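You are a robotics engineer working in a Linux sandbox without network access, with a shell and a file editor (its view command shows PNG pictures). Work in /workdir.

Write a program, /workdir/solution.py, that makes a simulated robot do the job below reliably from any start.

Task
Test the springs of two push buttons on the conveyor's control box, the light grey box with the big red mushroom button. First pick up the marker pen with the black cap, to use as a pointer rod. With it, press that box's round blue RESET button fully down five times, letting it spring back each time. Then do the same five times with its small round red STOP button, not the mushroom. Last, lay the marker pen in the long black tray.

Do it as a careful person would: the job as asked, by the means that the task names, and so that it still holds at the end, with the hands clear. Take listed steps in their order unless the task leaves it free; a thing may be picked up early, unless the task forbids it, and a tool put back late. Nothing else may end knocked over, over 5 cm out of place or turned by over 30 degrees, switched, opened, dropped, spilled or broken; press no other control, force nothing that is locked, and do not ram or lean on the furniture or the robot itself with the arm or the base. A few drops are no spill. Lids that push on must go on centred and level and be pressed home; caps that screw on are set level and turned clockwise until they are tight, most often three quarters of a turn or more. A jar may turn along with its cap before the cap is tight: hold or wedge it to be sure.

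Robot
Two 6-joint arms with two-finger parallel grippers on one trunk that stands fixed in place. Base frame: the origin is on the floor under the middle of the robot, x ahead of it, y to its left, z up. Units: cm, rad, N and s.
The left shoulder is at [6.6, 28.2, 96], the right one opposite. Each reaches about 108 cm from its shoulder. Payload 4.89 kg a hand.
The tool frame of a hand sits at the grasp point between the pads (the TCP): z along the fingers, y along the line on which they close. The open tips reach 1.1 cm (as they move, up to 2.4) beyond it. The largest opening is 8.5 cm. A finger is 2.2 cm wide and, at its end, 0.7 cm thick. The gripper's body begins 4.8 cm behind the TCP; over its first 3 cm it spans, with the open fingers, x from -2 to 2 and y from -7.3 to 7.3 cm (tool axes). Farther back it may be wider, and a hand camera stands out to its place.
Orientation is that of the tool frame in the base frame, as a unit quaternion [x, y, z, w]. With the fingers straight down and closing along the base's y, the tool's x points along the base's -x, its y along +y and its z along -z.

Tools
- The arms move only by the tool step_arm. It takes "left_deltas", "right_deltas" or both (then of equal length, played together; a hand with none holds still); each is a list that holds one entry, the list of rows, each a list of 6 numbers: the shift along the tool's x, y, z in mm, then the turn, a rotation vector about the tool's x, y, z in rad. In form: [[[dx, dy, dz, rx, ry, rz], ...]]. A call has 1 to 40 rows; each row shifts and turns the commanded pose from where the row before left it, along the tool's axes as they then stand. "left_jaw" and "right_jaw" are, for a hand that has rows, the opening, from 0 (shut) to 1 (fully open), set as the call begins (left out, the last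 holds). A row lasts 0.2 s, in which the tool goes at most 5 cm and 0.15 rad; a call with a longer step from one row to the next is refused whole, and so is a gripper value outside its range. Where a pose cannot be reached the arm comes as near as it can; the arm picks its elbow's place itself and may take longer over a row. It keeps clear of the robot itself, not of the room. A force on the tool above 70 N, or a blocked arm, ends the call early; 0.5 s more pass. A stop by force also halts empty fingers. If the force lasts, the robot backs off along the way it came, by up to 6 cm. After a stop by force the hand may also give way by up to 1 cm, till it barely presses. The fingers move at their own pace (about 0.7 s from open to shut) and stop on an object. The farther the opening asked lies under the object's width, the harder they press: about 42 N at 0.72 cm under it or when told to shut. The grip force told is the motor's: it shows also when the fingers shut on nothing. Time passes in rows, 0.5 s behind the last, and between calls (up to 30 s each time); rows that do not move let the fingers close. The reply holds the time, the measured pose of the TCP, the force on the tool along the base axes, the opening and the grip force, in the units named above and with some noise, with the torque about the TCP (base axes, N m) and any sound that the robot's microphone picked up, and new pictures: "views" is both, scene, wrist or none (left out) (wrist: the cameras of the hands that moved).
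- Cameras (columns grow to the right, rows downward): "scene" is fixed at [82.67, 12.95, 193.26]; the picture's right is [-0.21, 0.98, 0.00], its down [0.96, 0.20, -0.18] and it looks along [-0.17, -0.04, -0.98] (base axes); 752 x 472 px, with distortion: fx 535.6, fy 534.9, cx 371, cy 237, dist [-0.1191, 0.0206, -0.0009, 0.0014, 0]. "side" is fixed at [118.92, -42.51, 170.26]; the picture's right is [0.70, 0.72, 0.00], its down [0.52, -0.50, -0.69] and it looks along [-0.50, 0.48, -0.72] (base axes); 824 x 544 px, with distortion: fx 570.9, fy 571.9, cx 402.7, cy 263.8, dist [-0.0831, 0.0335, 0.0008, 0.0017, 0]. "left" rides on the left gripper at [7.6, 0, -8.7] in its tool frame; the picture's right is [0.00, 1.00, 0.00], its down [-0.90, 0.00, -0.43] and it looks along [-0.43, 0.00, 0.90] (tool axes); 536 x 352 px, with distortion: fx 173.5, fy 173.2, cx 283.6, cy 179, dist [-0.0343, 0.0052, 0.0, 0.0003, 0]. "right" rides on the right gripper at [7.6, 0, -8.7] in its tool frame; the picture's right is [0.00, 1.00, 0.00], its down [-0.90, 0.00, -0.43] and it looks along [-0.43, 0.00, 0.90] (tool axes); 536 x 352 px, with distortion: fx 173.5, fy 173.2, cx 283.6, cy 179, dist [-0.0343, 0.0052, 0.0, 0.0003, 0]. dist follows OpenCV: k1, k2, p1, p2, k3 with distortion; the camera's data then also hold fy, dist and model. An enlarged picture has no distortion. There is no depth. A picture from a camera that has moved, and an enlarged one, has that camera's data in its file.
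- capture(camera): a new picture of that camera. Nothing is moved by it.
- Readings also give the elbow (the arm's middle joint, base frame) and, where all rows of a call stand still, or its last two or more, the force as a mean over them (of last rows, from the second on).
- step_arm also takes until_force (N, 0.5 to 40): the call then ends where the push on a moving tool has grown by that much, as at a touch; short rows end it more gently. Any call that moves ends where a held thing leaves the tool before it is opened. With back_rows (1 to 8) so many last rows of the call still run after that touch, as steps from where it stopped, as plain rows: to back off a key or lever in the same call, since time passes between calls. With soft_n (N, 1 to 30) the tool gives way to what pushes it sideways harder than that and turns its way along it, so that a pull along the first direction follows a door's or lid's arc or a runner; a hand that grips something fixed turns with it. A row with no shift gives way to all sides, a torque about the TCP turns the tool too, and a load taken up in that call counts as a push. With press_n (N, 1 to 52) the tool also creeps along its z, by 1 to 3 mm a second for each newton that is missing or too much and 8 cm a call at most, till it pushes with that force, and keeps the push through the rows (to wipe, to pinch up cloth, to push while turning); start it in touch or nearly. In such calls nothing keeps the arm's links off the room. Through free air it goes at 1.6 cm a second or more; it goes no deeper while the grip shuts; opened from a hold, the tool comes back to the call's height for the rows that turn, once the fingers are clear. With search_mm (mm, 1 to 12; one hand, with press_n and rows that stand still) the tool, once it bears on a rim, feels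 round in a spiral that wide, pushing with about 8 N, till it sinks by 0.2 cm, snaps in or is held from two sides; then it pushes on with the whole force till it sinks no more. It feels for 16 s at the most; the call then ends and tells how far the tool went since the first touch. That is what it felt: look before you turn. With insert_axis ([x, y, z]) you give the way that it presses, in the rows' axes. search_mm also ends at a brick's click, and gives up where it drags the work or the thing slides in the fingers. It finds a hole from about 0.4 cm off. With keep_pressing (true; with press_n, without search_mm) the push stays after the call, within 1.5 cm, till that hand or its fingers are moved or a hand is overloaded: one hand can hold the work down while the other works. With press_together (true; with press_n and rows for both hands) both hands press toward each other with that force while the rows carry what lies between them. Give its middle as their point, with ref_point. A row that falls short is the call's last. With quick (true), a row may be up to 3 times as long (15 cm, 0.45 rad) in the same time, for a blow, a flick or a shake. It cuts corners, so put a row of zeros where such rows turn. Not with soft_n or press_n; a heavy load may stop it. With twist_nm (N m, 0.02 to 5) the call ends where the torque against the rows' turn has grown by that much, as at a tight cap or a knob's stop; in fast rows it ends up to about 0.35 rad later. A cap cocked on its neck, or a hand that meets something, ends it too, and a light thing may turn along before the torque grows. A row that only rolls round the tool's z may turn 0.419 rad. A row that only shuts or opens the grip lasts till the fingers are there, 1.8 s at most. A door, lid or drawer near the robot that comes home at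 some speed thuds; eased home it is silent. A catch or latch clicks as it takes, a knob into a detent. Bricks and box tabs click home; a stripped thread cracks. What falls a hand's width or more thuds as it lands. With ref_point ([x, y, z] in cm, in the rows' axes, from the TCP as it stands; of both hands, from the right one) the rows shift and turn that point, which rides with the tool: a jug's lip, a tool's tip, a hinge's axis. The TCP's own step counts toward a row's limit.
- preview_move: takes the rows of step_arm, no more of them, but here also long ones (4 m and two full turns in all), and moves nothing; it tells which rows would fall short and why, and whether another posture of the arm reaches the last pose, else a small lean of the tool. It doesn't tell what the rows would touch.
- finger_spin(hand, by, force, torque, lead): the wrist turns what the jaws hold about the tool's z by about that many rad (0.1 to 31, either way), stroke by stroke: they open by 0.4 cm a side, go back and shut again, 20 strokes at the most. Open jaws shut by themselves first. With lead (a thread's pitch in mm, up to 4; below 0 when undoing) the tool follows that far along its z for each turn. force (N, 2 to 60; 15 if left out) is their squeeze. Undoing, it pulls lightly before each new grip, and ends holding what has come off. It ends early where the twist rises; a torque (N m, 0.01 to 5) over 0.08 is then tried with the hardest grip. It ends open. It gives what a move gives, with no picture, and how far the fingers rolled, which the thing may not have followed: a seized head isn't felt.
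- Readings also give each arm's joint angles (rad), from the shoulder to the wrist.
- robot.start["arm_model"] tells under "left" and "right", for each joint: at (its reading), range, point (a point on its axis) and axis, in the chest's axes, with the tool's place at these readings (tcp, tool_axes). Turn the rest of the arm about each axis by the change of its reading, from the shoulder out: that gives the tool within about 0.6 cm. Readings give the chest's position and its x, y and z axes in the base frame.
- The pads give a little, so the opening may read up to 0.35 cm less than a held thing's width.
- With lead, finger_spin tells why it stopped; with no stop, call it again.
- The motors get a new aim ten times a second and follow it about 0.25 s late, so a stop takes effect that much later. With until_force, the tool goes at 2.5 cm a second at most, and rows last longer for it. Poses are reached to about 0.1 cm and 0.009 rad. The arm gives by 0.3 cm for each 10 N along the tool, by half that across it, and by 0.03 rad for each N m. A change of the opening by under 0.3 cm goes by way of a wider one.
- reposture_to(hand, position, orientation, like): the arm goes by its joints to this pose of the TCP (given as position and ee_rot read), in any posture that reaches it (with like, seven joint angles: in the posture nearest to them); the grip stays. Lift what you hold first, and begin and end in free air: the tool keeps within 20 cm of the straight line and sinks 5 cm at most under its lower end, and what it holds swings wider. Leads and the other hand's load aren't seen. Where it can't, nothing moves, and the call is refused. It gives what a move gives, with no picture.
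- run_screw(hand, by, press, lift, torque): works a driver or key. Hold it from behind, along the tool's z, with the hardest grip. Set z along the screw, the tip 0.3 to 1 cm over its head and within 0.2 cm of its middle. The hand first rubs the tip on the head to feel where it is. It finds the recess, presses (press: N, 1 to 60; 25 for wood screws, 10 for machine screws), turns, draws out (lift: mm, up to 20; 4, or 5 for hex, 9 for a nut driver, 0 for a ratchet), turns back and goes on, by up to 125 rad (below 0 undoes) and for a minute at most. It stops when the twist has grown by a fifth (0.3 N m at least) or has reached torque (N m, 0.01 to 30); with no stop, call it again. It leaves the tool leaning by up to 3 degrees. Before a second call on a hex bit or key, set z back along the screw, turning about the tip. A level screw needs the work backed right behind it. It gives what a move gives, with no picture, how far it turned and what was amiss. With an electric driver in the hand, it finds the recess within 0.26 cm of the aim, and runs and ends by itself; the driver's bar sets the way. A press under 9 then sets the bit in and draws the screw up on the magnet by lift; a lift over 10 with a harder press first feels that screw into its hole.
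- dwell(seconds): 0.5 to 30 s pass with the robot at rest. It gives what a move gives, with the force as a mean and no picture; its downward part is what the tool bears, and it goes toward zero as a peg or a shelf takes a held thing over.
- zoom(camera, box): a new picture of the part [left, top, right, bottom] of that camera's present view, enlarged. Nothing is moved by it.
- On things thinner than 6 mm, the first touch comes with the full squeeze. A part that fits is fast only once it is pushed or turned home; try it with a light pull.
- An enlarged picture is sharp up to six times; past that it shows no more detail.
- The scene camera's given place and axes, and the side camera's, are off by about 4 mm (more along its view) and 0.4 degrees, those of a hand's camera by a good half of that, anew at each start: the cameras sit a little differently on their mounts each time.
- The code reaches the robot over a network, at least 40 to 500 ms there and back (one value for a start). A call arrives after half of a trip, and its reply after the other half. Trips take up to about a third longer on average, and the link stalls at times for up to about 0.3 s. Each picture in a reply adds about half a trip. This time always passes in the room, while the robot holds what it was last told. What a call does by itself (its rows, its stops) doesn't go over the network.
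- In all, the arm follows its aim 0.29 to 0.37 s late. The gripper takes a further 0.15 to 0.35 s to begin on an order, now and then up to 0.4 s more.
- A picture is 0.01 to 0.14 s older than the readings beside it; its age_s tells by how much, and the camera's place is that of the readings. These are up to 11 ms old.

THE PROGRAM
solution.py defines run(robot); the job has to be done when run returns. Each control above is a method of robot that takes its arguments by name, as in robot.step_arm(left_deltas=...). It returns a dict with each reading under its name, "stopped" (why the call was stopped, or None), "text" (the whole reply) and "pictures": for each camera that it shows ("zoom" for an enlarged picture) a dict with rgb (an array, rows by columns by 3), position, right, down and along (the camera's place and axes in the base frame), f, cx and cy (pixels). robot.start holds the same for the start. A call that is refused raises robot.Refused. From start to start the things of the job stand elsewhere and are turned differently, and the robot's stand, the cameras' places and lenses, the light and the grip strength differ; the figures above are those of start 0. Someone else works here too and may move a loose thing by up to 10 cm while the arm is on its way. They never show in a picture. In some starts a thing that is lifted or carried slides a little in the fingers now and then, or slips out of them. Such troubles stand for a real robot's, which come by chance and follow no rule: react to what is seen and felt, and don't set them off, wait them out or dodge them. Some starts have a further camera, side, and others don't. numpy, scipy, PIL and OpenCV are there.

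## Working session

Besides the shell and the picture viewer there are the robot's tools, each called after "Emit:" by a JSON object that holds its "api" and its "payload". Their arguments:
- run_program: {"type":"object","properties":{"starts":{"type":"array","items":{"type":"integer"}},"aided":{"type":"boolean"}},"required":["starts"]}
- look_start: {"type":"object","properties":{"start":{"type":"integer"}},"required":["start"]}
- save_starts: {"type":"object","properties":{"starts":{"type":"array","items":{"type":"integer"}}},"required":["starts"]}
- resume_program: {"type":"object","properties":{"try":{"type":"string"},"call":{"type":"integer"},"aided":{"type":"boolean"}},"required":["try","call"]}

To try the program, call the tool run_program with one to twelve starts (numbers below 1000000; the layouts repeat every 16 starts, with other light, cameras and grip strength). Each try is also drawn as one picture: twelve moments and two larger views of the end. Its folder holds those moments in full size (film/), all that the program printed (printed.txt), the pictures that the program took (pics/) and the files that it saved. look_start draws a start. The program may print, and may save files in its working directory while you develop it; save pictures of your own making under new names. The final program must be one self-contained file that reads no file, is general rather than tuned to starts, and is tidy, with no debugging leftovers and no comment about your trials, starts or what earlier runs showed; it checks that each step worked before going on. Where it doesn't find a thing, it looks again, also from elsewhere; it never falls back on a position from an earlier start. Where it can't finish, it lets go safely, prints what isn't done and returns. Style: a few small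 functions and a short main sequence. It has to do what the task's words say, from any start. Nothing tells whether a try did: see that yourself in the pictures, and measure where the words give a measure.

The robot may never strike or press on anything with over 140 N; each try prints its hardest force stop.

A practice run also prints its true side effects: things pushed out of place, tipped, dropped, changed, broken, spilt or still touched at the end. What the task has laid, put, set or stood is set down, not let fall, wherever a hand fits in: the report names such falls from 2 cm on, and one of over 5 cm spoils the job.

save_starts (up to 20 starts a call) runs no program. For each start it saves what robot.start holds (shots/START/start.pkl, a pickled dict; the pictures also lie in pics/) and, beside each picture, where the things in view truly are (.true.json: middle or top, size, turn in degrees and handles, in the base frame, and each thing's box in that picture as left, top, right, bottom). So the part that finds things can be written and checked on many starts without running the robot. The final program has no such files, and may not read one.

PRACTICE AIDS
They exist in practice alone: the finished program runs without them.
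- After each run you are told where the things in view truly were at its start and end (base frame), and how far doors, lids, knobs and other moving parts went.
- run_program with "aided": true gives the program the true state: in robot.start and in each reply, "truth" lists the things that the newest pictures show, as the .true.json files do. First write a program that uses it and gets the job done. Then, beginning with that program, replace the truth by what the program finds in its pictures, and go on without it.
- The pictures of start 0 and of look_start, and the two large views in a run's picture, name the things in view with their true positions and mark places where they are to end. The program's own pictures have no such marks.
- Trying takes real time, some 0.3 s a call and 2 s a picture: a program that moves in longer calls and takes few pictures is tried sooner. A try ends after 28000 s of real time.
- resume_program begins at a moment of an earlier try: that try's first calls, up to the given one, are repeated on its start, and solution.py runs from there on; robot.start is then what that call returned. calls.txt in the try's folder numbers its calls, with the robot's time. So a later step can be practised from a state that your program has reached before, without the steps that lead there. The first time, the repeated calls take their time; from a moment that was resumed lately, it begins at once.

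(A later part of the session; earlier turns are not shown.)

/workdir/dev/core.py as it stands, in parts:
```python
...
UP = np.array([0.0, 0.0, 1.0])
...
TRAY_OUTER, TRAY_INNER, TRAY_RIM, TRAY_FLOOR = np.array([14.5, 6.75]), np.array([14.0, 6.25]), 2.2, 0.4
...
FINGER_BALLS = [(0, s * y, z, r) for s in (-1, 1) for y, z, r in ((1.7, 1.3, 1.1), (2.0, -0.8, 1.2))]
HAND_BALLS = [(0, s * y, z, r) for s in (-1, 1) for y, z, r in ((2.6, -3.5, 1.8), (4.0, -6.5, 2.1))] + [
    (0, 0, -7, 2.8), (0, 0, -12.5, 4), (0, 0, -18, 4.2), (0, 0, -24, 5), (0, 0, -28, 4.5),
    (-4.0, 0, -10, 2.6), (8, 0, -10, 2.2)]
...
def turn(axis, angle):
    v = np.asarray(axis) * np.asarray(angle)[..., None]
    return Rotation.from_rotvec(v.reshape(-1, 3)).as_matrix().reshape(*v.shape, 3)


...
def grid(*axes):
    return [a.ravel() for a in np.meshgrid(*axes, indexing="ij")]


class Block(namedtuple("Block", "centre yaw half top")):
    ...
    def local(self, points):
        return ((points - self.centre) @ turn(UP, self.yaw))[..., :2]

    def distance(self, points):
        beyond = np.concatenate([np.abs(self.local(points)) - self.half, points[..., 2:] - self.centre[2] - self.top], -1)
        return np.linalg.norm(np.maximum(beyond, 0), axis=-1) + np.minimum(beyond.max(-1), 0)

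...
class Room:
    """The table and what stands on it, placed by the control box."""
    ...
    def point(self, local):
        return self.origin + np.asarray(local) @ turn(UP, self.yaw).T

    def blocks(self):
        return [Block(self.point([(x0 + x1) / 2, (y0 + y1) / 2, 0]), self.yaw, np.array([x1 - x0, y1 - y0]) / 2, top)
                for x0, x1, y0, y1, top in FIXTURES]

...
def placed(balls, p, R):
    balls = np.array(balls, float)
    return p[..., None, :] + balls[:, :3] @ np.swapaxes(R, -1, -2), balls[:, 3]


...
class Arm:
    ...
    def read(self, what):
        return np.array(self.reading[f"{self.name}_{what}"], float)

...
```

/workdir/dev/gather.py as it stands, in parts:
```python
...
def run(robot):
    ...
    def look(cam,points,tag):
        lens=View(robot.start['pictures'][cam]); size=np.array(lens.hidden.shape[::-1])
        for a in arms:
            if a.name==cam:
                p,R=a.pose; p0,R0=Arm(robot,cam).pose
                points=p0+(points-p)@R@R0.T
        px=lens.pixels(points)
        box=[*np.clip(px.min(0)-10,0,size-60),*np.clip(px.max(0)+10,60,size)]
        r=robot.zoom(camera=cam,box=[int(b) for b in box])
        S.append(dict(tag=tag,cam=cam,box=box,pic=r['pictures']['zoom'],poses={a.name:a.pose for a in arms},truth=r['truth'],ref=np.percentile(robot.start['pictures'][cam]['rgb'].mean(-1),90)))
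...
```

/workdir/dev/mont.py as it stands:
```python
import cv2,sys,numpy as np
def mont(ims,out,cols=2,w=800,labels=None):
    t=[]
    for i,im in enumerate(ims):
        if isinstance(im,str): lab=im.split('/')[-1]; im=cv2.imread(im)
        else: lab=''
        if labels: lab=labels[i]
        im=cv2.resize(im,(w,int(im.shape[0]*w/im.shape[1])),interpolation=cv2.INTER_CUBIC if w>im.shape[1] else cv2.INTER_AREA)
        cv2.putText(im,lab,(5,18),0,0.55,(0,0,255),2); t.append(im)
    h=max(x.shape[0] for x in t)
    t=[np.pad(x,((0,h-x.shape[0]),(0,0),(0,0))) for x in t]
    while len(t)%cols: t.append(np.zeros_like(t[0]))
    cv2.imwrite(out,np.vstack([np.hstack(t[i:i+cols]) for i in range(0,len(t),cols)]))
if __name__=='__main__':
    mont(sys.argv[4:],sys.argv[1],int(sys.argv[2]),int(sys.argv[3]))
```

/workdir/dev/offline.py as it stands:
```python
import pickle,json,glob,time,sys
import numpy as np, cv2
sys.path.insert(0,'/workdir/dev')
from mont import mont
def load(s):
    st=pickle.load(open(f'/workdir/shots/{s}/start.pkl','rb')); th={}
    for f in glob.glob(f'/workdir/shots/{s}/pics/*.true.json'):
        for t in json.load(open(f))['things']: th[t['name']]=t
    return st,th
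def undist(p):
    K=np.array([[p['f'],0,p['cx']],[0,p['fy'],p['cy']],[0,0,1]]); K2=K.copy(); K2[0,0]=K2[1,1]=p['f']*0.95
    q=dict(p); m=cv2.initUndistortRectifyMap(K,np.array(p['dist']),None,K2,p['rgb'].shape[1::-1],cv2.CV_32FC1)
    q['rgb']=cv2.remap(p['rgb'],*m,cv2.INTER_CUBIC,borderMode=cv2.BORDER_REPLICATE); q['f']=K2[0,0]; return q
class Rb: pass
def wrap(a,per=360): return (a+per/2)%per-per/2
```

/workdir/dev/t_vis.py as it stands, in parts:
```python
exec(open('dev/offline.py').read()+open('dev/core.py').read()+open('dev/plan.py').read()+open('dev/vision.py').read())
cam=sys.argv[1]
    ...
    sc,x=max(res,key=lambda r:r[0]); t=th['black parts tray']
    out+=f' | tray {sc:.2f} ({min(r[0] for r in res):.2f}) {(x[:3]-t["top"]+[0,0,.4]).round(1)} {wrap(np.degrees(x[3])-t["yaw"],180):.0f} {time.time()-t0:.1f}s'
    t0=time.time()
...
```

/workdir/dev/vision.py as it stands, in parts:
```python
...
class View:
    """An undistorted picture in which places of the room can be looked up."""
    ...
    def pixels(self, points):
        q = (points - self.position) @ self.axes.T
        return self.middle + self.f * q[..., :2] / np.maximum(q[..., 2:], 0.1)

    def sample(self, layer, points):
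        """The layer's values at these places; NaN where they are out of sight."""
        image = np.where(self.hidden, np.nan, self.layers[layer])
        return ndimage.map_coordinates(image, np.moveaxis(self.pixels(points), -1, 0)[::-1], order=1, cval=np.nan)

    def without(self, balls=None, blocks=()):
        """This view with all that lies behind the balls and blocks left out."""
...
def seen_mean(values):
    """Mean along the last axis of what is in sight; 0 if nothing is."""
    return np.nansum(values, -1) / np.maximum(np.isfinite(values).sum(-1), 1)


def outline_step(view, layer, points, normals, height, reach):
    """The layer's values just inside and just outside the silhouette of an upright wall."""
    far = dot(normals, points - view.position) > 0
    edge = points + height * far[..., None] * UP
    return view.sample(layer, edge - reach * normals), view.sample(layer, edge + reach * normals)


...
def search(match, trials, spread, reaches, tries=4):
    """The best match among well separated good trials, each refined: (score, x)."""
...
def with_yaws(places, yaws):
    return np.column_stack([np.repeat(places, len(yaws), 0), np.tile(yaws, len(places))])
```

Emit:
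{"api": "run_program", "payload": {"starts": [3,9,25,67,4,11], "aided": true}}

```text
start 3: the program ran to its end; ended at 30 s after 12 calls; force stops 0; side effects: none; picture: runs/009_start3/film.png
truly, at the start (base frame, cm): marker pen middle [65.2, -28.5, 80.9], turned -37.0 degrees; reset button middle [86.2, 21.0, 86.8], slid to -0.0 (shut 0.0, open 0.4); belt stop button middle [79.0, 21.0, 86.8], slid to -0.0 (shut 0.0, open 0.4); black parts tray top [96.1, -14.6, 93.2], turned 76.0 degrees; belt start button middle [79.0, 26.5, 86.8], slid to -0.0 (shut 0.0, open 0.4); main switch middle [79.5, 33.5, 87.4], turned to 90.0 degrees (shut 0.0, open 90.0); belt direction switch middle [77.8, 15.0, 88.6], turned to -25.0 degrees (shut -25.0, open 25.0); belt speed dial middle [86.2, 26.5, 87.2], turned to 90.0 degrees (shut 0.0, open 180.0); shuttle switch middle [85.3, 15.0, 88.6], turned to -25.0 degrees (shut -25.0, open 25.0); emergency stop button middle [88.5, 33.5, 88.9], slid to 0.0 (shut 0.0, open 0.8); kitchen scale tare button middle [76.4, 44.5, 81.9], slid to -0.0 (shut 0.0, open 0.2)
truly, at the end (base frame, cm): marker pen middle [65.2, -28.5, 80.9], turned -37.0 degrees; reset button middle [86.2, 21.0, 86.8], slid to -0.0 (shut 0.0, open 0.4); belt stop button middle [79.0, 21.0, 86.8], slid to -0.0 (shut 0.0, open 0.4); black parts tray top [96.1, -14.6, 93.2], turned 76.0 degrees; parts tray middle [96.1, -14.6, 93.9], turned 76.0 degrees; radio module middle [106.5, -17.0, 91.5], turned -84.0 degrees; radio module middle [116.0, -5.0, 91.5], turned -104.0 degrees; radio module middle [126.5, -18.0, 91.5], turned -68.0 degrees; shuttle switch middle [85.3, 15.0, 88.6], turned to -25.0 degrees (shut -25.0, open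 25.0); circuit board middle [102.5, -48.5, 86.1], turned -90.0 degrees; belt direction switch middle [77.8, 15.0, 88.6], turned to -25.0 degrees (shut -25.0, open 25.0); circuit board middle [106.0, -48.5, 86.1], turned -90.0 degrees; circuit board middle [109.5, -48.5, 86.1], turned -90.0 degrees; board rack middle [105.0, -48.5, 83.0], turned -90.0 degrees; print button middle [110.4, 20.5, 89.7], slid to -0.0 (shut 0.0, open 0.4); printer cover middle [118.4, 20.5, 89.8], turned to -0.0 degrees (shut 0.0, open 100.0)
truly, parts that move: reset button slides from 0 (shut) to 4 (open) mm: -0 at the start, -0 to -0 on the way, -0 at the end; belt stop button slides from 0 (shut) to 4 (open) mm: -0 at the start, -0 to -0 on the way, -0 at the end; belt start button slides from 0 (shut) to 4 (open) mm: -0 at the start, -0 to -0 on the way, -0 at the end; main switch turns from 0 (shut) to 90 (open) degrees: 90 at the start, 90 to 90 on the way, 90 at the end; belt direction switch turns from -25 (shut) to 25 (open) degrees: -25 at the start, -25 to -25 on the way, -25 at the end; belt speed dial turns from 0 (shut) to 180 (open) degrees: 90 at the start, 90 to 90 on the way, 90 at the end; shuttle switch turns from -25 (shut) to 25 (open) degrees: -25 at the start, -25 to -25 on the way, -25 at the end; emergency stop button slides from 0 (shut) to 8 (open) mm: 0 at the start, 0 to 0 on the way, 0 at the end

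start 9: the program ran to its end; ended at 31 s after 12 calls; force stops 0; side effects: none; picture: runs/009_start9/film.png
truly, at the start (base frame, cm): marker pen middle [50.8, 12.1, 80.9], turned 8.0 degrees; reset button middle [86.2, 16.0, 86.8], slid to -0.0 (shut 0.0, open 0.4); belt stop button middle [79.0, 16.0, 86.8], slid to -0.0 (shut 0.0, open 0.4); black parts tray top [99.0, -20.4, 93.3], turned -10.0 degrees; main switch middle [79.5, 28.5, 87.4], turned to 90.0 degrees (shut 0.0, open 90.0); belt start button middle [79.0, 21.5, 86.8], slid to -0.0 (shut 0.0, open 0.4); belt direction switch middle [77.8, 10.0, 88.6], turned to -25.0 degrees (shut -25.0, open 25.0); kitchen scale tare button middle [76.4, 39.5, 81.9], slid to -0.0 (shut 0.0, open 0.2); belt speed dial middle [86.2, 21.5, 87.2], turned to 90.0 degrees (shut 0.0, open 180.0); emergency stop button middle [88.5, 28.5, 88.9], slid to 0.0 (shut 0.0, open 0.8); shuttle switch middle [85.3, 10.0, 88.6], turned to -25.0 degrees (shut -25.0, open 25.0)
truly, at the end (base frame, cm): marker pen middle [50.8, 12.1, 80.9], turned 8.0 degrees; reset button middle [86.2, 16.0, 86.8], slid to -0.0 (shut 0.0, open 0.4); belt stop button middle [79.0, 16.0, 86.8], slid to -0.0 (shut 0.0, open 0.4); black parts tray top [99.0, -20.4, 93.3], turned -10.0 degrees; parts tray middle [99.0, -20.4, 94.0], turned -10.0 degrees; radio module middle [116.0, -10.0, 91.5], turned -104.0 degrees; radio module middle [126.5, -23.0, 91.5], turned -68.0 degrees; shuttle switch middle [85.3, 10.0, 88.6], turned to -25.0 degrees (shut -25.0, open 25.0); belt direction switch middle [77.8, 10.0, 88.6], turned to -25.0 degrees (shut -25.0, open 25.0); circuit board middle [102.5, -53.5, 86.1], turned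 -90.0 degrees; circuit board middle [106.0, -53.5, 86.1], turned -90.0 degrees; circuit board middle [109.5, -53.5, 86.1], turned -90.0 degrees; print button middle [110.4, 15.5, 89.7], slid to -0.0 (shut 0.0, open 0.4); board rack middle [105.0, -53.5, 83.0], turned -90.0 degrees; printer cover middle [118.4, 15.5, 89.8], turned to -0.0 degrees (shut 0.0, open 100.0); label printer middle [113.5, 15.5, 84.5], turned -90.0 degrees
truly, parts that move: reset button slides from 0 (shut) to 4 (open) mm: -0 at the start, -0 to -0 on the way, -0 at the end; belt stop button slides from 0 (shut) to 4 (open) mm: -0 at the start, -0 to -0 on the way, -0 at the end; main switch turns from 0 (shut) to 90 (open) degrees: 90 at the start, 90 to 90 on the way, 90 at the end; belt start button slides from 0 (shut) to 4 (open) mm: -0 at the start, -0 to -0 on the way, -0 at the end; belt direction switch turns from -25 (shut) to 25 (open) degrees: -25 at the start, -25 to -25 on the way, -25 at the end; kitchen scale tare button slides from 0 (shut) to 2 (open) mm: -0 at the start, -0 to -0 on the way, -0 at the end; belt speed dial turns from 0 (shut) to 180 (open) degrees: 90 at the start, 90 to 90 on the way, 90 at the end; emergency stop button slides from 0 (shut) to 8 (open) mm: 0 at the start, 0 to 0 on the way, 0 at the end

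start 25: the program ran to its end; ended at 30 s after 12 calls; force stops 0; side effects: none; picture: runs/009_start25/film.png
truly, at the start (base frame, cm): marker pen middle [50.8, 12.1, 80.9], turned 8.0 degrees; reset button middle [86.2, 16.0, 86.8], slid to -0.0 (shut 0.0, open 0.4); belt stop button middle [79.0, 16.0, 86.8], slid to -0.0 (shut 0.0, open 0.4); black parts tray top [99.0, -20.4, 93.3], turned -10.0 degrees; main switch middle [79.5, 28.5, 87.4], turned to 90.0 degrees (shut 0.0, open 90.0); kitchen scale tare button middle [76.4, 39.5, 81.9], slid to -0.0 (shut 0.0, open 0.2); belt start button middle [79.0, 21.5, 86.8], slid to -0.0 (shut 0.0, open 0.4); emergency stop button middle [88.5, 28.5, 88.9], slid to 0.0 (shut 0.0, open 0.8); belt direction switch middle [77.8, 10.0, 88.6], turned to -25.0 degrees (shut -25.0, open 25.0); belt speed dial middle [86.2, 21.5, 87.2], turned to 90.0 degrees (shut 0.0, open 180.0); kitchen scale middle [85.0, 45.0, 80.9], turned -90.0 degrees
truly, at the end (base frame, cm): marker pen middle [50.8, 12.1, 80.9], turned 8.0 degrees; reset button middle [86.2, 16.0, 86.8], slid to -0.0 (shut 0.0, open 0.4); belt stop button middle [79.0, 16.0, 86.8], slid to -0.0 (shut 0.0, open 0.4); black parts tray top [99.0, -20.4, 93.3], turned -10.0 degrees; parts tray middle [99.0, -20.4, 94.0], turned -10.0 degrees; radio module middle [106.5, -22.0, 91.5], turned -84.0 degrees; radio module middle [116.0, -10.0, 91.5], turned -104.0 degrees; radio module middle [126.5, -23.0, 91.5], turned -68.0 degrees; shuttle switch middle [85.3, 10.0, 88.6], turned to -25.0 degrees (shut -25.0, open 25.0); belt direction switch middle [77.8, 10.0, 88.6], turned to -25.0 degrees (shut -25.0, open 25.0); circuit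 board middle [102.5, -53.5, 86.1], turned -90.0 degrees; circuit board middle [106.0, -53.5, 86.1], turned -90.0 degrees; print button middle [110.4, 15.5, 89.7], slid to -0.0 (shut 0.0, open 0.4); circuit board middle [109.5, -53.5, 86.1], turned -90.0 degrees; board rack middle [105.0, -53.5, 83.0], turned -90.0 degrees; printer cover middle [118.4, 15.5, 89.8], turned to -0.0 degrees (shut 0.0, open 100.0)
truly, parts that move: reset button slides from 0 (shut) to 4 (open) mm: -0 at the start, -0 to -0 on the way, -0 at the end; belt stop button slides from 0 (shut) to 4 (open) mm: -0 at the start, -0 to -0 on the way, -0 at the end; main switch turns from 0 (shut) to 90 (open) degrees: 90 at the start, 90 to 90 on the way, 90 at the end; kitchen scale tare button slides from 0 (shut) to 2 (open) mm: -0 at the start, -0 to -0 on the way, -0 at the end; belt start button slides from 0 (shut) to 4 (open) mm: -0 at the start, -0 to -0 on the way, -0 at the end; emergency stop button slides from 0 (shut) to 8 (open) mm: 0 at the start, 0 to 0 on the way, 0 at the end; belt direction switch turns from -25 (shut) to 25 (open) degrees: -25 at the start, -25 to -25 on the way, -25 at the end; belt speed dial turns from 0 (shut) to 180 (open) degrees: 90 at the start, 90 to 90 on the way, 90 at the end

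start 67: the program ran to its end; ended at 30 s after 12 calls; force stops 0; side effects: none; picture: runs/009_start67/film.png
truly, at the start (base frame, cm): marker pen middle [65.2, -28.5, 80.9], turned -37.0 degrees; reset button middle [86.2, 21.0, 86.8], slid to -0.0 (shut 0.0, open 0.4); belt stop button middle [79.0, 21.0, 86.8], slid to -0.0 (shut 0.0, open 0.4); black parts tray top [96.1, -14.6, 93.2], turned 76.0 degrees; belt direction switch middle [77.8, 15.0, 88.6], turned to -25.0 degrees (shut -25.0, open 25.0); belt start button middle [79.0, 26.5, 86.8], slid to -0.0 (shut 0.0, open 0.4); main switch middle [79.5, 33.5, 87.4], turned to 90.0 degrees (shut 0.0, open 90.0)
truly, at the end (base frame, cm): marker pen middle [65.2, -28.5, 80.9], turned -37.0 degrees; reset button middle [86.2, 21.0, 86.8], slid to -0.0 (shut 0.0, open 0.4); belt stop button middle [79.0, 21.0, 86.8], slid to -0.0 (shut 0.0, open 0.4); black parts tray top [96.1, -14.6, 93.2], turned 76.0 degrees; parts tray middle [96.1, -14.6, 93.9], turned 76.0 degrees; radio module middle [106.5, -17.0, 91.5], turned -84.0 degrees; radio module middle [116.0, -5.0, 91.5], turned -104.0 degrees; radio module middle [126.5, -18.0, 91.5], turned -68.0 degrees; shuttle switch middle [85.3, 15.0, 88.6], turned to -25.0 degrees (shut -25.0, open 25.0); circuit board middle [102.5, -48.5, 86.1], turned -90.0 degrees; belt direction switch middle [77.8, 15.0, 88.6], turned to -25.0 degrees (shut -25.0, open 25.0); circuit board middle [106.0, -48.5, 86.1], turned -90.0 degrees; circuit board middle [109.5, -48.5, 86.1], turned -90.0 degrees; board rack middle [105.0, -48.5, 83.0], turned -90.0 degrees; print button middle [110.4, 20.5, 89.7], slid to -0.0 (shut 0.0, open 0.4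); printer cover middle [118.4, 20.5, 89.8], turned to -0.0 degrees (shut 0.0, open 100.0)
truly, parts that move: reset button slides from 0 (shut) to 4 (open) mm: -0 at the start, -0 to -0 on the way, -0 at the end; belt stop button slides from 0 (shut) to 4 (open) mm: -0 at the start, -0 to -0 on the way, -0 at the end; belt direction switch turns from -25 (shut) to 25 (open) degrees: -25 at the start, -25 to -25 on the way, -25 at the end; belt start button slides from 0 (shut) to 4 (open) mm: -0 at the start, -0 to -0 on the way, -0 at the end; main switch turns from 0 (shut) to 90 (open) degrees: 90 at the start, 90 to 90 on the way, 90 at the end; shuttle switch turns from -25 (shut) to 25 (open) degrees: -25 at the start, -25 to -25 on the way, -25 at the end; belt speed dial turns from 0 (shut) to 180 (open) degrees: 90 at the start, 90 to 90 on the way, 90 at the end; emergency stop button slides from 0 (shut) to 8 (open) mm: 0 at the start, 0 to 0 on the way, 0 at the end

start 4: the program ran to its end; ended at 31 s after 12 calls; force stops 0; side effects: none; picture: runs/009_start4/film.png
truly, at the start (base frame, cm): marker pen middle [62.9, -0.9, 80.9], turned -19.0 degrees; reset button middle [81.2, 11.0, 86.8], slid to -0.0 (shut 0.0, open 0.4); belt stop button middle [74.0, 11.0, 86.8], slid to -0.0 (shut 0.0, open 0.4); black parts tray top [78.6, -15.6, 80.4], turned -167.0 degrees; main switch middle [74.5, 23.5, 87.4], turned to 90.0 degrees (shut 0.0, open 90.0); belt start button middle [74.0, 16.5, 86.8], slid to -0.0 (shut 0.0, open 0.4); belt direction switch middle [72.8, 5.0, 88.6], turned to -25.0 degrees (shut -25.0, open 25.0); kitchen scale tare button middle [71.4, 34.5, 81.9], slid to -0.0 (shut 0.0, open 0.2);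 belt speed dial middle [81.2, 16.5, 87.2], turned to 90.0 degrees (shut 0.0, open 180.0); emergency stop button middle [83.5, 23.5, 88.9], slid to 0.0 (shut 0.0, open 0.8); shuttle switch middle [80.3, 5.0, 88.6], turned to -25.0 degrees (shut -25.0, open 25.0)
truly, at the end (base frame, cm): marker pen middle [62.9, -0.9, 80.9], turned -19.0 degrees; reset button middle [81.2, 11.0, 86.8], slid to -0.0 (shut 0.0, open 0.4); belt stop button middle [74.0, 11.0, 86.8], slid to -0.0 (shut 0.0, open 0.4); black parts tray top [78.6, -15.6, 80.4], turned -167.0 degrees; parts tray middle [78.6, -15.6, 81.1], turned -167.0 degrees; belt direction switch middle [72.8, 5.0, 88.6], turned to -25.0 degrees (shut -25.0, open 25.0); shuttle switch middle [80.3, 5.0, 88.6], turned to -25.0 degrees (shut -25.0, open 25.0); radio module middle [101.5, -27.0, 91.5], turned -84.0 degrees; belt start button middle [74.0, 16.5, 86.8], slid to -0.0 (shut 0.0, open 0.4); belt speed dial middle [81.2, 16.5, 87.2], turned to 90.0 degrees (shut 0.0, open 180.0); radio module middle [58.0, -46.5, 81.5], turned -90.0 degrees; radio module middle [111.0, -15.0, 91.5], turned -104.0 degrees; main switch middle [74.5, 23.5, 87.4], turned to 90.0 degrees (shut 0.0, open 90.0); emergency stop button middle [83.5, 23.5, 88.9], slid to 0.0 (shut 0.0, open 0.8); print button middle [105.4, 10.5, 89.7], slid to -0.0 (shut 0.0, open 0.4)
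truly, parts that move: reset button slides from 0 (shut) to 4 (open) mm: -0 at the start, -0 to -0 on the way, -0 at the end; belt stop button slides from 0 (shut) to 4 (open) mm: -0 at the start, -0 to -0 on the way, -0 at the end; main switch turns from 0 (shut) to 90 (open) degrees: 90 at the start, 90 to 90 on the way, 90 at the end; belt start button slides from 0 (shut) to 4 (open) mm: -0 at the start, -0 to -0 on the way, -0 at the end; belt direction switch turns from -25 (shut) to 25 (open) degrees: -25 at the start, -25 to -25 on the way, -25 at the end; kitchen scale tare button slides from 0 (shut) to 2 (open) mm: -0 at the start, -0 to -0 on the way, -0 at the end; belt speed dial turns from 0 (shut) to 180 (open) degrees: 90 at the start, 90 to 90 on the way, 90 at the end; emergency stop button slides from 0 (shut) to 8 (open) mm: 0 at the start, 0 to 0 on the way, 0 at the end

start 11: the program ran to its end; ended at 31 s after 12 calls; force stops 0; side effects: none; picture: runs/009_start11/film.png
truly, at the start (base frame, cm): marker pen middle [64.7, -7.5, 80.9], turned -154.0 degrees; reset button middle [91.2, 21.0, 86.8], slid to -0.0 (shut 0.0, open 0.4); belt stop button middle [84.0, 21.0, 86.8], slid to -0.0 (shut 0.0, open 0.4); black parts tray top [86.9, -11.8, 80.4], turned -82.0 degrees
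truly, at the end (base frame, cm): marker pen middle [64.7, -7.5, 80.9], turned -154.0 degrees; reset button middle [91.2, 21.0, 86.8], slid to -0.0 (shut 0.0, open 0.4); belt stop button middle [84.0, 21.0, 86.8], slid to -0.0 (shut 0.0, open 0.4); black parts tray top [86.9, -11.8, 80.4], turned -82.0 degrees; parts tray middle [86.9, -11.8, 81.1], turned -82.0 degrees; belt direction switch middle [82.8, 15.0, 88.6], turned to -25.0 degrees (shut -25.0, open 25.0); shuttle switch middle [90.3, 15.0, 88.6], turned to -25.0 degrees (shut -25.0, open 25.0); radio module middle [111.5, -17.0, 91.5], turned -84.0 degrees; belt start button middle [84.0, 26.5, 86.8], slid to -0.0 (shut 0.0, open 0.4); belt speed dial middle [91.2, 26.5, 87.2], turned to 90.0 degrees (shut 0.0, open 180.0); radio module middle [121.0, -5.0, 91.5], turned -104.0 degrees; main switch middle [84.5, 33.5, 87.4], turned to 90.0 degrees (shut 0.0, open 90.0); print button middle [115.4, 20.5, 89.7], slid to -0.0 (shut 0.0, open 0.4); emergency stop button middle [93.5, 33.5, 88.9], slid to 0.0 (shut 0.0, open 0.8); radio module middle [68.0, -49.5, 81.5], turned -90.0 degrees
truly, parts that move: reset button slides from 0 (shut) to 4 (open) mm: -0 at the start, -0 to -0 on the way, -0 at the end; belt stop button slides from 0 (shut) to 4 (open) mm: -0 at the start, -0 to -0 on the way, -0 at the end; belt direction switch turns from -25 (shut) to 25 (open) degrees: -25 at the start, -25 to -25 on the way, -25 at the end; belt start button slides from 0 (shut) to 4 (open) mm: -0 at the start, -0 to -0 on the way, -0 at the end; main switch turns from 0 (shut) to 90 (open) degrees: 90 at the start, 90 to 90 on the way, 90 at the end; shuttle switch turns from -25 (shut) to 25 (open) degrees: -25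 at the start, -25 to -25 on the way, -25 at the end; belt speed dial turns from 0 (shut) to 180 (open) degrees: 90 at the start, 90 to 90 on the way, 90 at the end; emergency stop button slides from 0 (shut) to 8 (open) mm: 0 at the start, 0 to 0 on the way, 0 at the end
```

```bash
cd /workdir && python - <<'E'
exec(open('dev/offline.py').read())
ims=[];lab=[]
for s in (3,9,25,67):
    for d in pickle.load(open(f'runs/009_start{s}/S.pkl','rb')):
        pic=d['pic']
        print(s,d['tag'],d['cam'],pic['rgb'].shape,round(pic['f']),np.round(d['box']),np.percentile(pic['rgb'].mean(-1),[10,50,90]).round(),round(d['ref']))
        if d['tag'] in('tray','lay14','lay5'):
            ims.append(pic['rgb'][...,::-1].copy()); lab.append(f"{s} {d['tag']}")
mont(ims,'/tmp/m.png',4,450,lab)
E
```

```text
3 wide scene (472, 752, 3) 405 [220.  83. 630. 472.] [ 78. 190. 232.] 227
3 tray scene (472, 752, 3) 789 [336. 245. 536. 452.] [ 77. 142. 213.] 227
3 tray side (543, 824, 3) 1547 [ 81. 161. 388. 378.] [ 45. 109. 197.] 210
3 box left (351, 536, 3) 363 [191.  44. 374. 207.] [ 71. 161. 217.] 214
3 lay14 right (351, 536, 3) 217 [122.  85. 449. 352.] [ 40. 104. 213.] 218
3 lay5 right (351, 536, 3) 183 [ 43.  39. 522. 352.] [ 42. 105. 210.] 218
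9 wide scene (472, 752, 3) 631 [ 67.  64. 657. 472.] [ 73. 183. 223.] 220
9 tray scene (472, 752, 3) 1038 [ 84. 166. 343. 417.] [ 62. 133. 213.] 220
9 tray side (543, 824, 3) 976 [299. 262. 547. 510.] [ 77. 126. 218.] 237
9 box left (351, 536, 3) 368 [193.  44. 375. 206.] [ 79. 164. 217.] 202
9 lay14 right (351, 536, 3) 206 [121.  72. 439. 352.] [ 52. 118. 252.] 252
9 lay5 right (351, 536, 3) 175 [ 49.  25. 508. 352.] [ 47. 116. 238.] 252
25 wide scene (472, 752, 3) 510 [189. 118. 557. 459.] [ 80. 189. 229.] 229
25 tray scene (472, 752, 3) 866 [215. 254. 406. 453.] [ 72. 130. 209.] 229
25 tray side (543, 824, 3) 1094 [333. 271. 675. 544.] [ 61. 127. 219.] 235
25 box left (351, 536, 3) 356 [190.  38. 374. 204.] [ 84. 175. 228.] 238
25 lay14 right (351, 536, 3) 206 [121.  72. 438. 352.] [ 40.  94. 203.] 209
25 lay5 right (351, 536, 3) 175 [ 49.  25. 505. 352.] [ 37.  94. 196.] 209
67 wide scene (472, 752, 3) 489 [190. 102. 625. 472.] [ 88. 202. 246.] 245
67 tray scene (472, 752, 3) 797 [225. 241. 448. 472.] [ 79. 149. 227.] 245
67 tray side (543, 824, 3) 1527 [311. 269. 599. 509.] [ 64. 133. 207.] 213
67 box left (351, 536, 3) 356 [192.  37. 375. 203.] [ 74. 171. 228.] 216
67 lay14 right (351, 536, 3) 218 [125.  85. 452. 352.] [ 43. 107. 212.] 214
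67 lay5 right (351, 536, 3) 183 [ 45.  40. 522. 352.] [ 43. 106. 205.] 214
```

View /tmp/m.png

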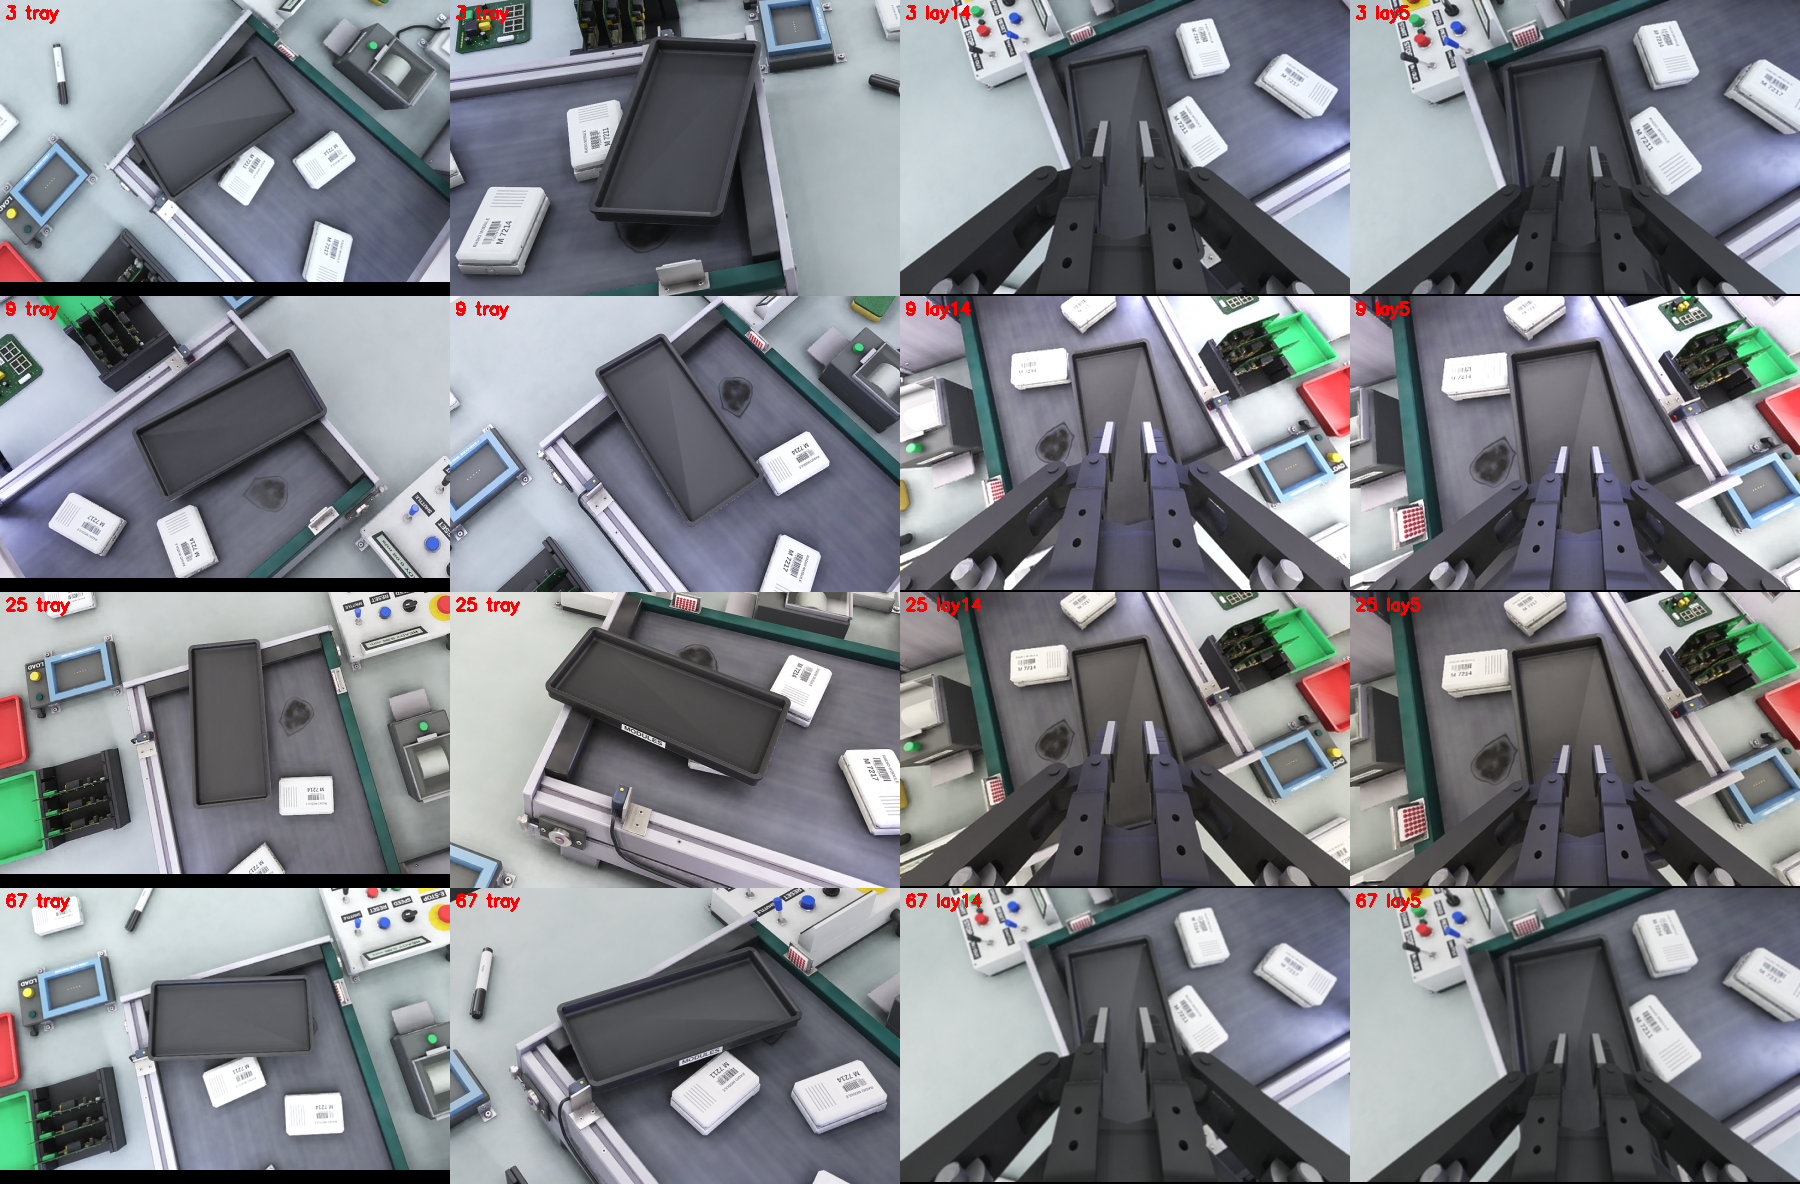

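```bash
cd /workdir && cat > dev/t_tray.py <<'E'
exec(open('dev/offline.py').read()+open('dev/core.py').read()+open('dev/plan.py').read()+open('dev/vision.py').read())
import os
FULL=float(os.environ.get('FULL',.2)); K=float(os.environ.get('K',1)); NEG=float(os.environ.get('NEG',-1))
def tray_match(view, x, reach):
    R = np.swapaxes(turn(UP, x[:, 3]), 1, 2)
    along, across = np.linspace(-0.88, 0.88, 10), np.linspace(-0.75, 0.75, 6)
    rim = [(a, s, 0, s) for a in along for s in (-1, 1)] + [(s, a, s, 0) for a in across for s in (-1, 1)]
    points, normals = (np.pad(a, ((0, 0), (0, 1))) @ R for a in (np.array(rim)[:, :2] * TRAY_OUTER, np.array(rim)[:, 2:]))
    inside, outside = outline_step(view, "cool", x[:, None, :3] + points, normals, TRAY_RIM, reach)
    floor = view.sample("cool", x[:, None, :3] + 0.6 * points + TRAY_FLOOR * UP)
    step = np.maximum(np.tanh((outside - inside) / (outside + inside) / FULL),NEG) - 3 * np.maximum(inside - 0.55, 0)
    rough = np.abs(np.log(floor[:,2:]/floor[:,:-2]))
    return np.nansum(step, -1) / (0.8 * np.isfinite(step).sum(-1) + 0.2 * len(rim)) - 2 * seen_mean(np.clip(floor - 0.6, 0, 0.25)) - float(os.environ.get('R',1))*seen_mean(np.clip(rough-.08,0,.5))
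def mk(pic):
    v=View(pic); rgb=pic['rgb'].astype(np.float32)+8
    c=np.maximum(rgb[...,2]*(1+K)-K*rgb[...,0],rgb.mean(-1)*.7); v.layers['cool']=c/np.percentile(c,90); return v
def test(tag,v,th):
    o=np.array(th['belt stop button']['centre'])-[0,0,6.8]
    room=Room(o,0.); B=room.blocks()
    t0=time.time(); res=[]; t=th['black parts tray']; bad=[]
    for z,vv in ((0,v.without(blocks=B)),(12.9,v)):
        P=room.point(np.stack(grid(np.arange(-34,40,1.5),np.arange(-62,26,1.5),[z]),-1))
        d=B[5].distance(P-5*UP*(z>0))
        P=P[d<2] if z else P[np.max(np.abs(B[5].local(P))-B[5].half,-1)>-4]
        P=P[~(vv.sample('cool',P+.4*UP)>0.7)]
        T=with_yaws(P,np.radians(np.arange(0,180,7.5)))
        res.append(search(lambda x,r:tray_match(vv,x,r),T,[.8,.8,0,.06],(1.2,.3),6))
    sc,x=max(res,key=lambda r:r[0])
    print(tag,f'tray {sc:.2f} ({min(r[0] for r in res):.2f}) {(x[:3]-t["top"]+[0,0,.4]).round(1)} {wrap(np.degrees(x[3])-t["yaw"],180):.0f} {time.time()-t0:.1f}s',flush=True)
cam=sys.argv[1]
for s in map(int,sys.argv[2:]):
    st,th=load(s)
    if cam=='zoom':
        for d in pickle.load(open(f'runs/009_start{s}/S.pkl','rb')):
            if d['tag']=='box': continue
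            v=mk(d['pic'])
            for p in d['poses'].values(): v=v.without(placed(HAND_BALLS+FINGER_BALLS,*p))
            test(f"{s} {d['cam']} {d['tag']}",v,th)
    else:
        v=mk(undist(st['pictures'][cam])); rb=Rb(); rb.start=st
        for a in (Arm(rb,'left'),Arm(rb,'right')): v=v.without(placed(HAND_BALLS+FINGER_BALLS,*a.pose))
        test(s,v,th)
E
export OMP_NUM_THREADS=1; python dev/t_tray.py zoom 3 9 25 67 4 11 > /tmp/a.txt & python dev/t_tray.py scene 3 19 35 51 67 9 25 41 57 73 0 1 2 4 5 6 7 8 10 11 12 13 14 15 > /tmp/b.txt; wait; cat /tmp/a.txt /tmp/b.txt
```

```text
3 scene wide tray 0.40 (0.27) [-2.6 -1.6  0.1] 14 3.4s
3 scene tray tray 0.40 (0.30) [-2.7 -1.6  0.1] 14 3.8s
3 side tray tray 0.60 (0.14) [-0.3  1.3  0.1] 1 4.3s
3 right lay14 tray 0.69 (0.42) [ 0.2 -0.3  0.1] -0 3.3s
3 right lay5 tray 0.74 (0.34) [ 0.5 -0.4  0.1] 1 4.0s
9 scene wide tray 0.75 (0.44) [-0.1  0.6  0. ] -0 3.9s
9 scene tray tray 0.75 (0.43) [-0.1  0.7 -0. ] -0 3.5s
9 side tray tray 0.47 (0.47) [-0.3 -0.3 -0. ] 1 3.2s
9 right lay14 tray 0.73 (0.50) [ 0.3 -0.  -0. ] -1 3.5s
9 right lay5 tray 0.70 (0.47) [ 0.2 -0.  -0. ] -0 4.3s
25 scene wide tray 0.62 (0.49) [-0.  -1.1 -0. ] 0 3.8s
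25 scene tray tray 0.72 (0.52) [ 0.1 -1.  -0. ] -0 4.2s
25 side tray tray 0.68 (0.47) [-0.8  0.5  0. ] 2 4.8s
25 right lay14 tray 0.75 (0.48) [-0.  -0.1 -0. ] 0 4.4s
25 right lay5 tray 0.75 (0.47) [ 0.2 -0.   0. ] -0 4.5s
67 scene wide tray 0.47 (0.25) [-0.4 -0.4  0.1] 13 3.7s
67 scene tray tray 0.38 (0.23) [-0.6  5.3  0.1] 13 4.5s
67 side tray tray 0.51 (0.48) [ 1.1 -1.   0.1] -1 4.8s
67 right lay14 tray 0.60 (0.25) [ 0.6 -0.5  0.1] -0 4.2s
67 right lay5 tray 0.56 (0.24) [ 0.3 -0.7  0.1] 1 3.9s
4 scene wide tray 0.75 (0.13) [-0.3 -0.5 -0. ] 0 3.9s
4 scene tray tray 0.70 (0.23) [-0.4 -0.4  0. ] 0 4.1s
4 side tray tray 0.72 (0.41) [-0.5  0.3  0. ] 1 4.4s
4 left lay14 tray 0.35 (0.27) [-9.2 -2.1 -0. ] 1 4.2s
4 left lay5 tray 0.48 (0.37) [ 1.6  0.5 -0. ] -1 4.2s
11 scene wide tray 0.58 (0.31) [-0.9  0.5 -0. ] -1 3.5s
11 scene tray tray 0.79 (0.41) [-0.7  0.2  0. ] 1 4.5s
11 side tray tray 0.70 (0.38) [-0.2 -0.2 -0. ] 1 4.8s
11 left lay14 tray 0.60 (0.32) [ 0.3 -0.3 -0. ] -1 4.5s
11 left lay5 tray 0.58 (0.32) [ 0.3 -0.8  0. ] 0 4.1s
3 tray 0.40 (0.23) [-2.7 -1.5  0.1] 14 3.5s
19 tray 0.49 (0.46) [0.9 0.4 0.1] -0 3.9s
35 tray 0.50 (0.35) [-0.2  0.9  0.1] 2 4.0s
51 tray 0.48 (0.21) [-0.4 -0.   0.1] 0 3.6s
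67 tray 0.44 (0.23) [-0.6 -0.4  0.1] 13 3.1s
9 tray 0.68 (0.39) [-0.1  0.6 -0. ] -0 3.1s
25 tray 0.64 (0.47) [ 0.1 -1.1  0. ] 0 2.6s
41 tray 0.59 (0.47) [-0.4  0.1  0. ] -1 2.4s
57 tray 0.70 (0.40) [-0.6  0.1 -0. ] 0 2.5s
73 tray 0.78 (0.40) [ 0.1 -0.  -0. ] -0 2.5s
0 tray 0.69 (0.13) [0.6 0.9 0. ] 0 2.9s
1 tray 0.73 (0.16) [ 0.3 -0.7 -0. ] -0 3.0s
2 tray 0.65 (0.28) [ 0.5 -0.1  0. ] 0 3.6s
4 tray 0.73 (0.19) [-0.5 -0.7  0. ] -1 3.4s
5 tray 0.77 (0.11) [-0.4  0.5 -0. ] 2 3.8s
6 tray 0.80 (0.31) [ 0.7  0.1 -0. ] -0 3.8s
7 tray 0.65 (0.35) [ 0.4  0.1 -0. ] 0 3.5s
8 tray 0.75 (0.18) [-0.3 -0.3 -0. ] -1 3.9s
10 tray 0.84 (0.31) [-0.4  0.1  0. ] -0 3.7s
11 tray 0.70 (0.20) [-0.8  0.4  0. ] 0 3.5s
12 tray 0.63 (0.22) [-0.3  0.6 -0. ] 0 4.1s
13 tray 0.75 (0.53) [-0.4  0.9  0. ] 0 3.8s
14 tray 0.69 (0.17) [ 0.1 -0.3 -0. ] 1 3.6s
15 tray 0.67 (0.49) [-0.6 -0.2 -0. ] 2 3.7s
```

```bash
cd /workdir && cat > /tmp/p.py <<'E'
exec(open('dev/offline.py').read()+open('dev/core.py').read()+open('dev/plan.py').read()+open('dev/vision.py').read())
ims=[];lab=[]
for s,i in ((3,1),(67,1),(67,2),(9,2),(4,1),(4,4),(4,5),(3,4),(11,4)):
    st,th=load(s); d=pickle.load(open(f'runs/009_start{s}/S.pkl','rb'))[i]
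    v=View(d['pic']); t=th['black parts tray']; c=np.array(t['top'])+[0,0,1.8]
    u,w=np.meshgrid(np.arange(-19,19,1/16),np.arange(-11,11,1/16))
    P=c+np.stack([u,w,0*u],-1)@turn(UP,np.radians(t['yaw'])).T
    px=v.pixels(P).astype(np.float32)
    im=cv2.remap(d['pic']['rgb'][...,::-1].copy(),px[...,0],px[...,1],cv2.INTER_CUBIC)
    ims.append(np.clip(im*1.6,0,255).astype(np.uint8)); lab.append(f"{s} {d['cam']} {d['tag']} cam at {(turn(UP,np.radians(t['yaw'])).T@(v.position-c)).round()}")
mont(ims,'/tmp/m.png',3,608,lab)
E
python /tmp/p.py
```

```text
(no output)
```

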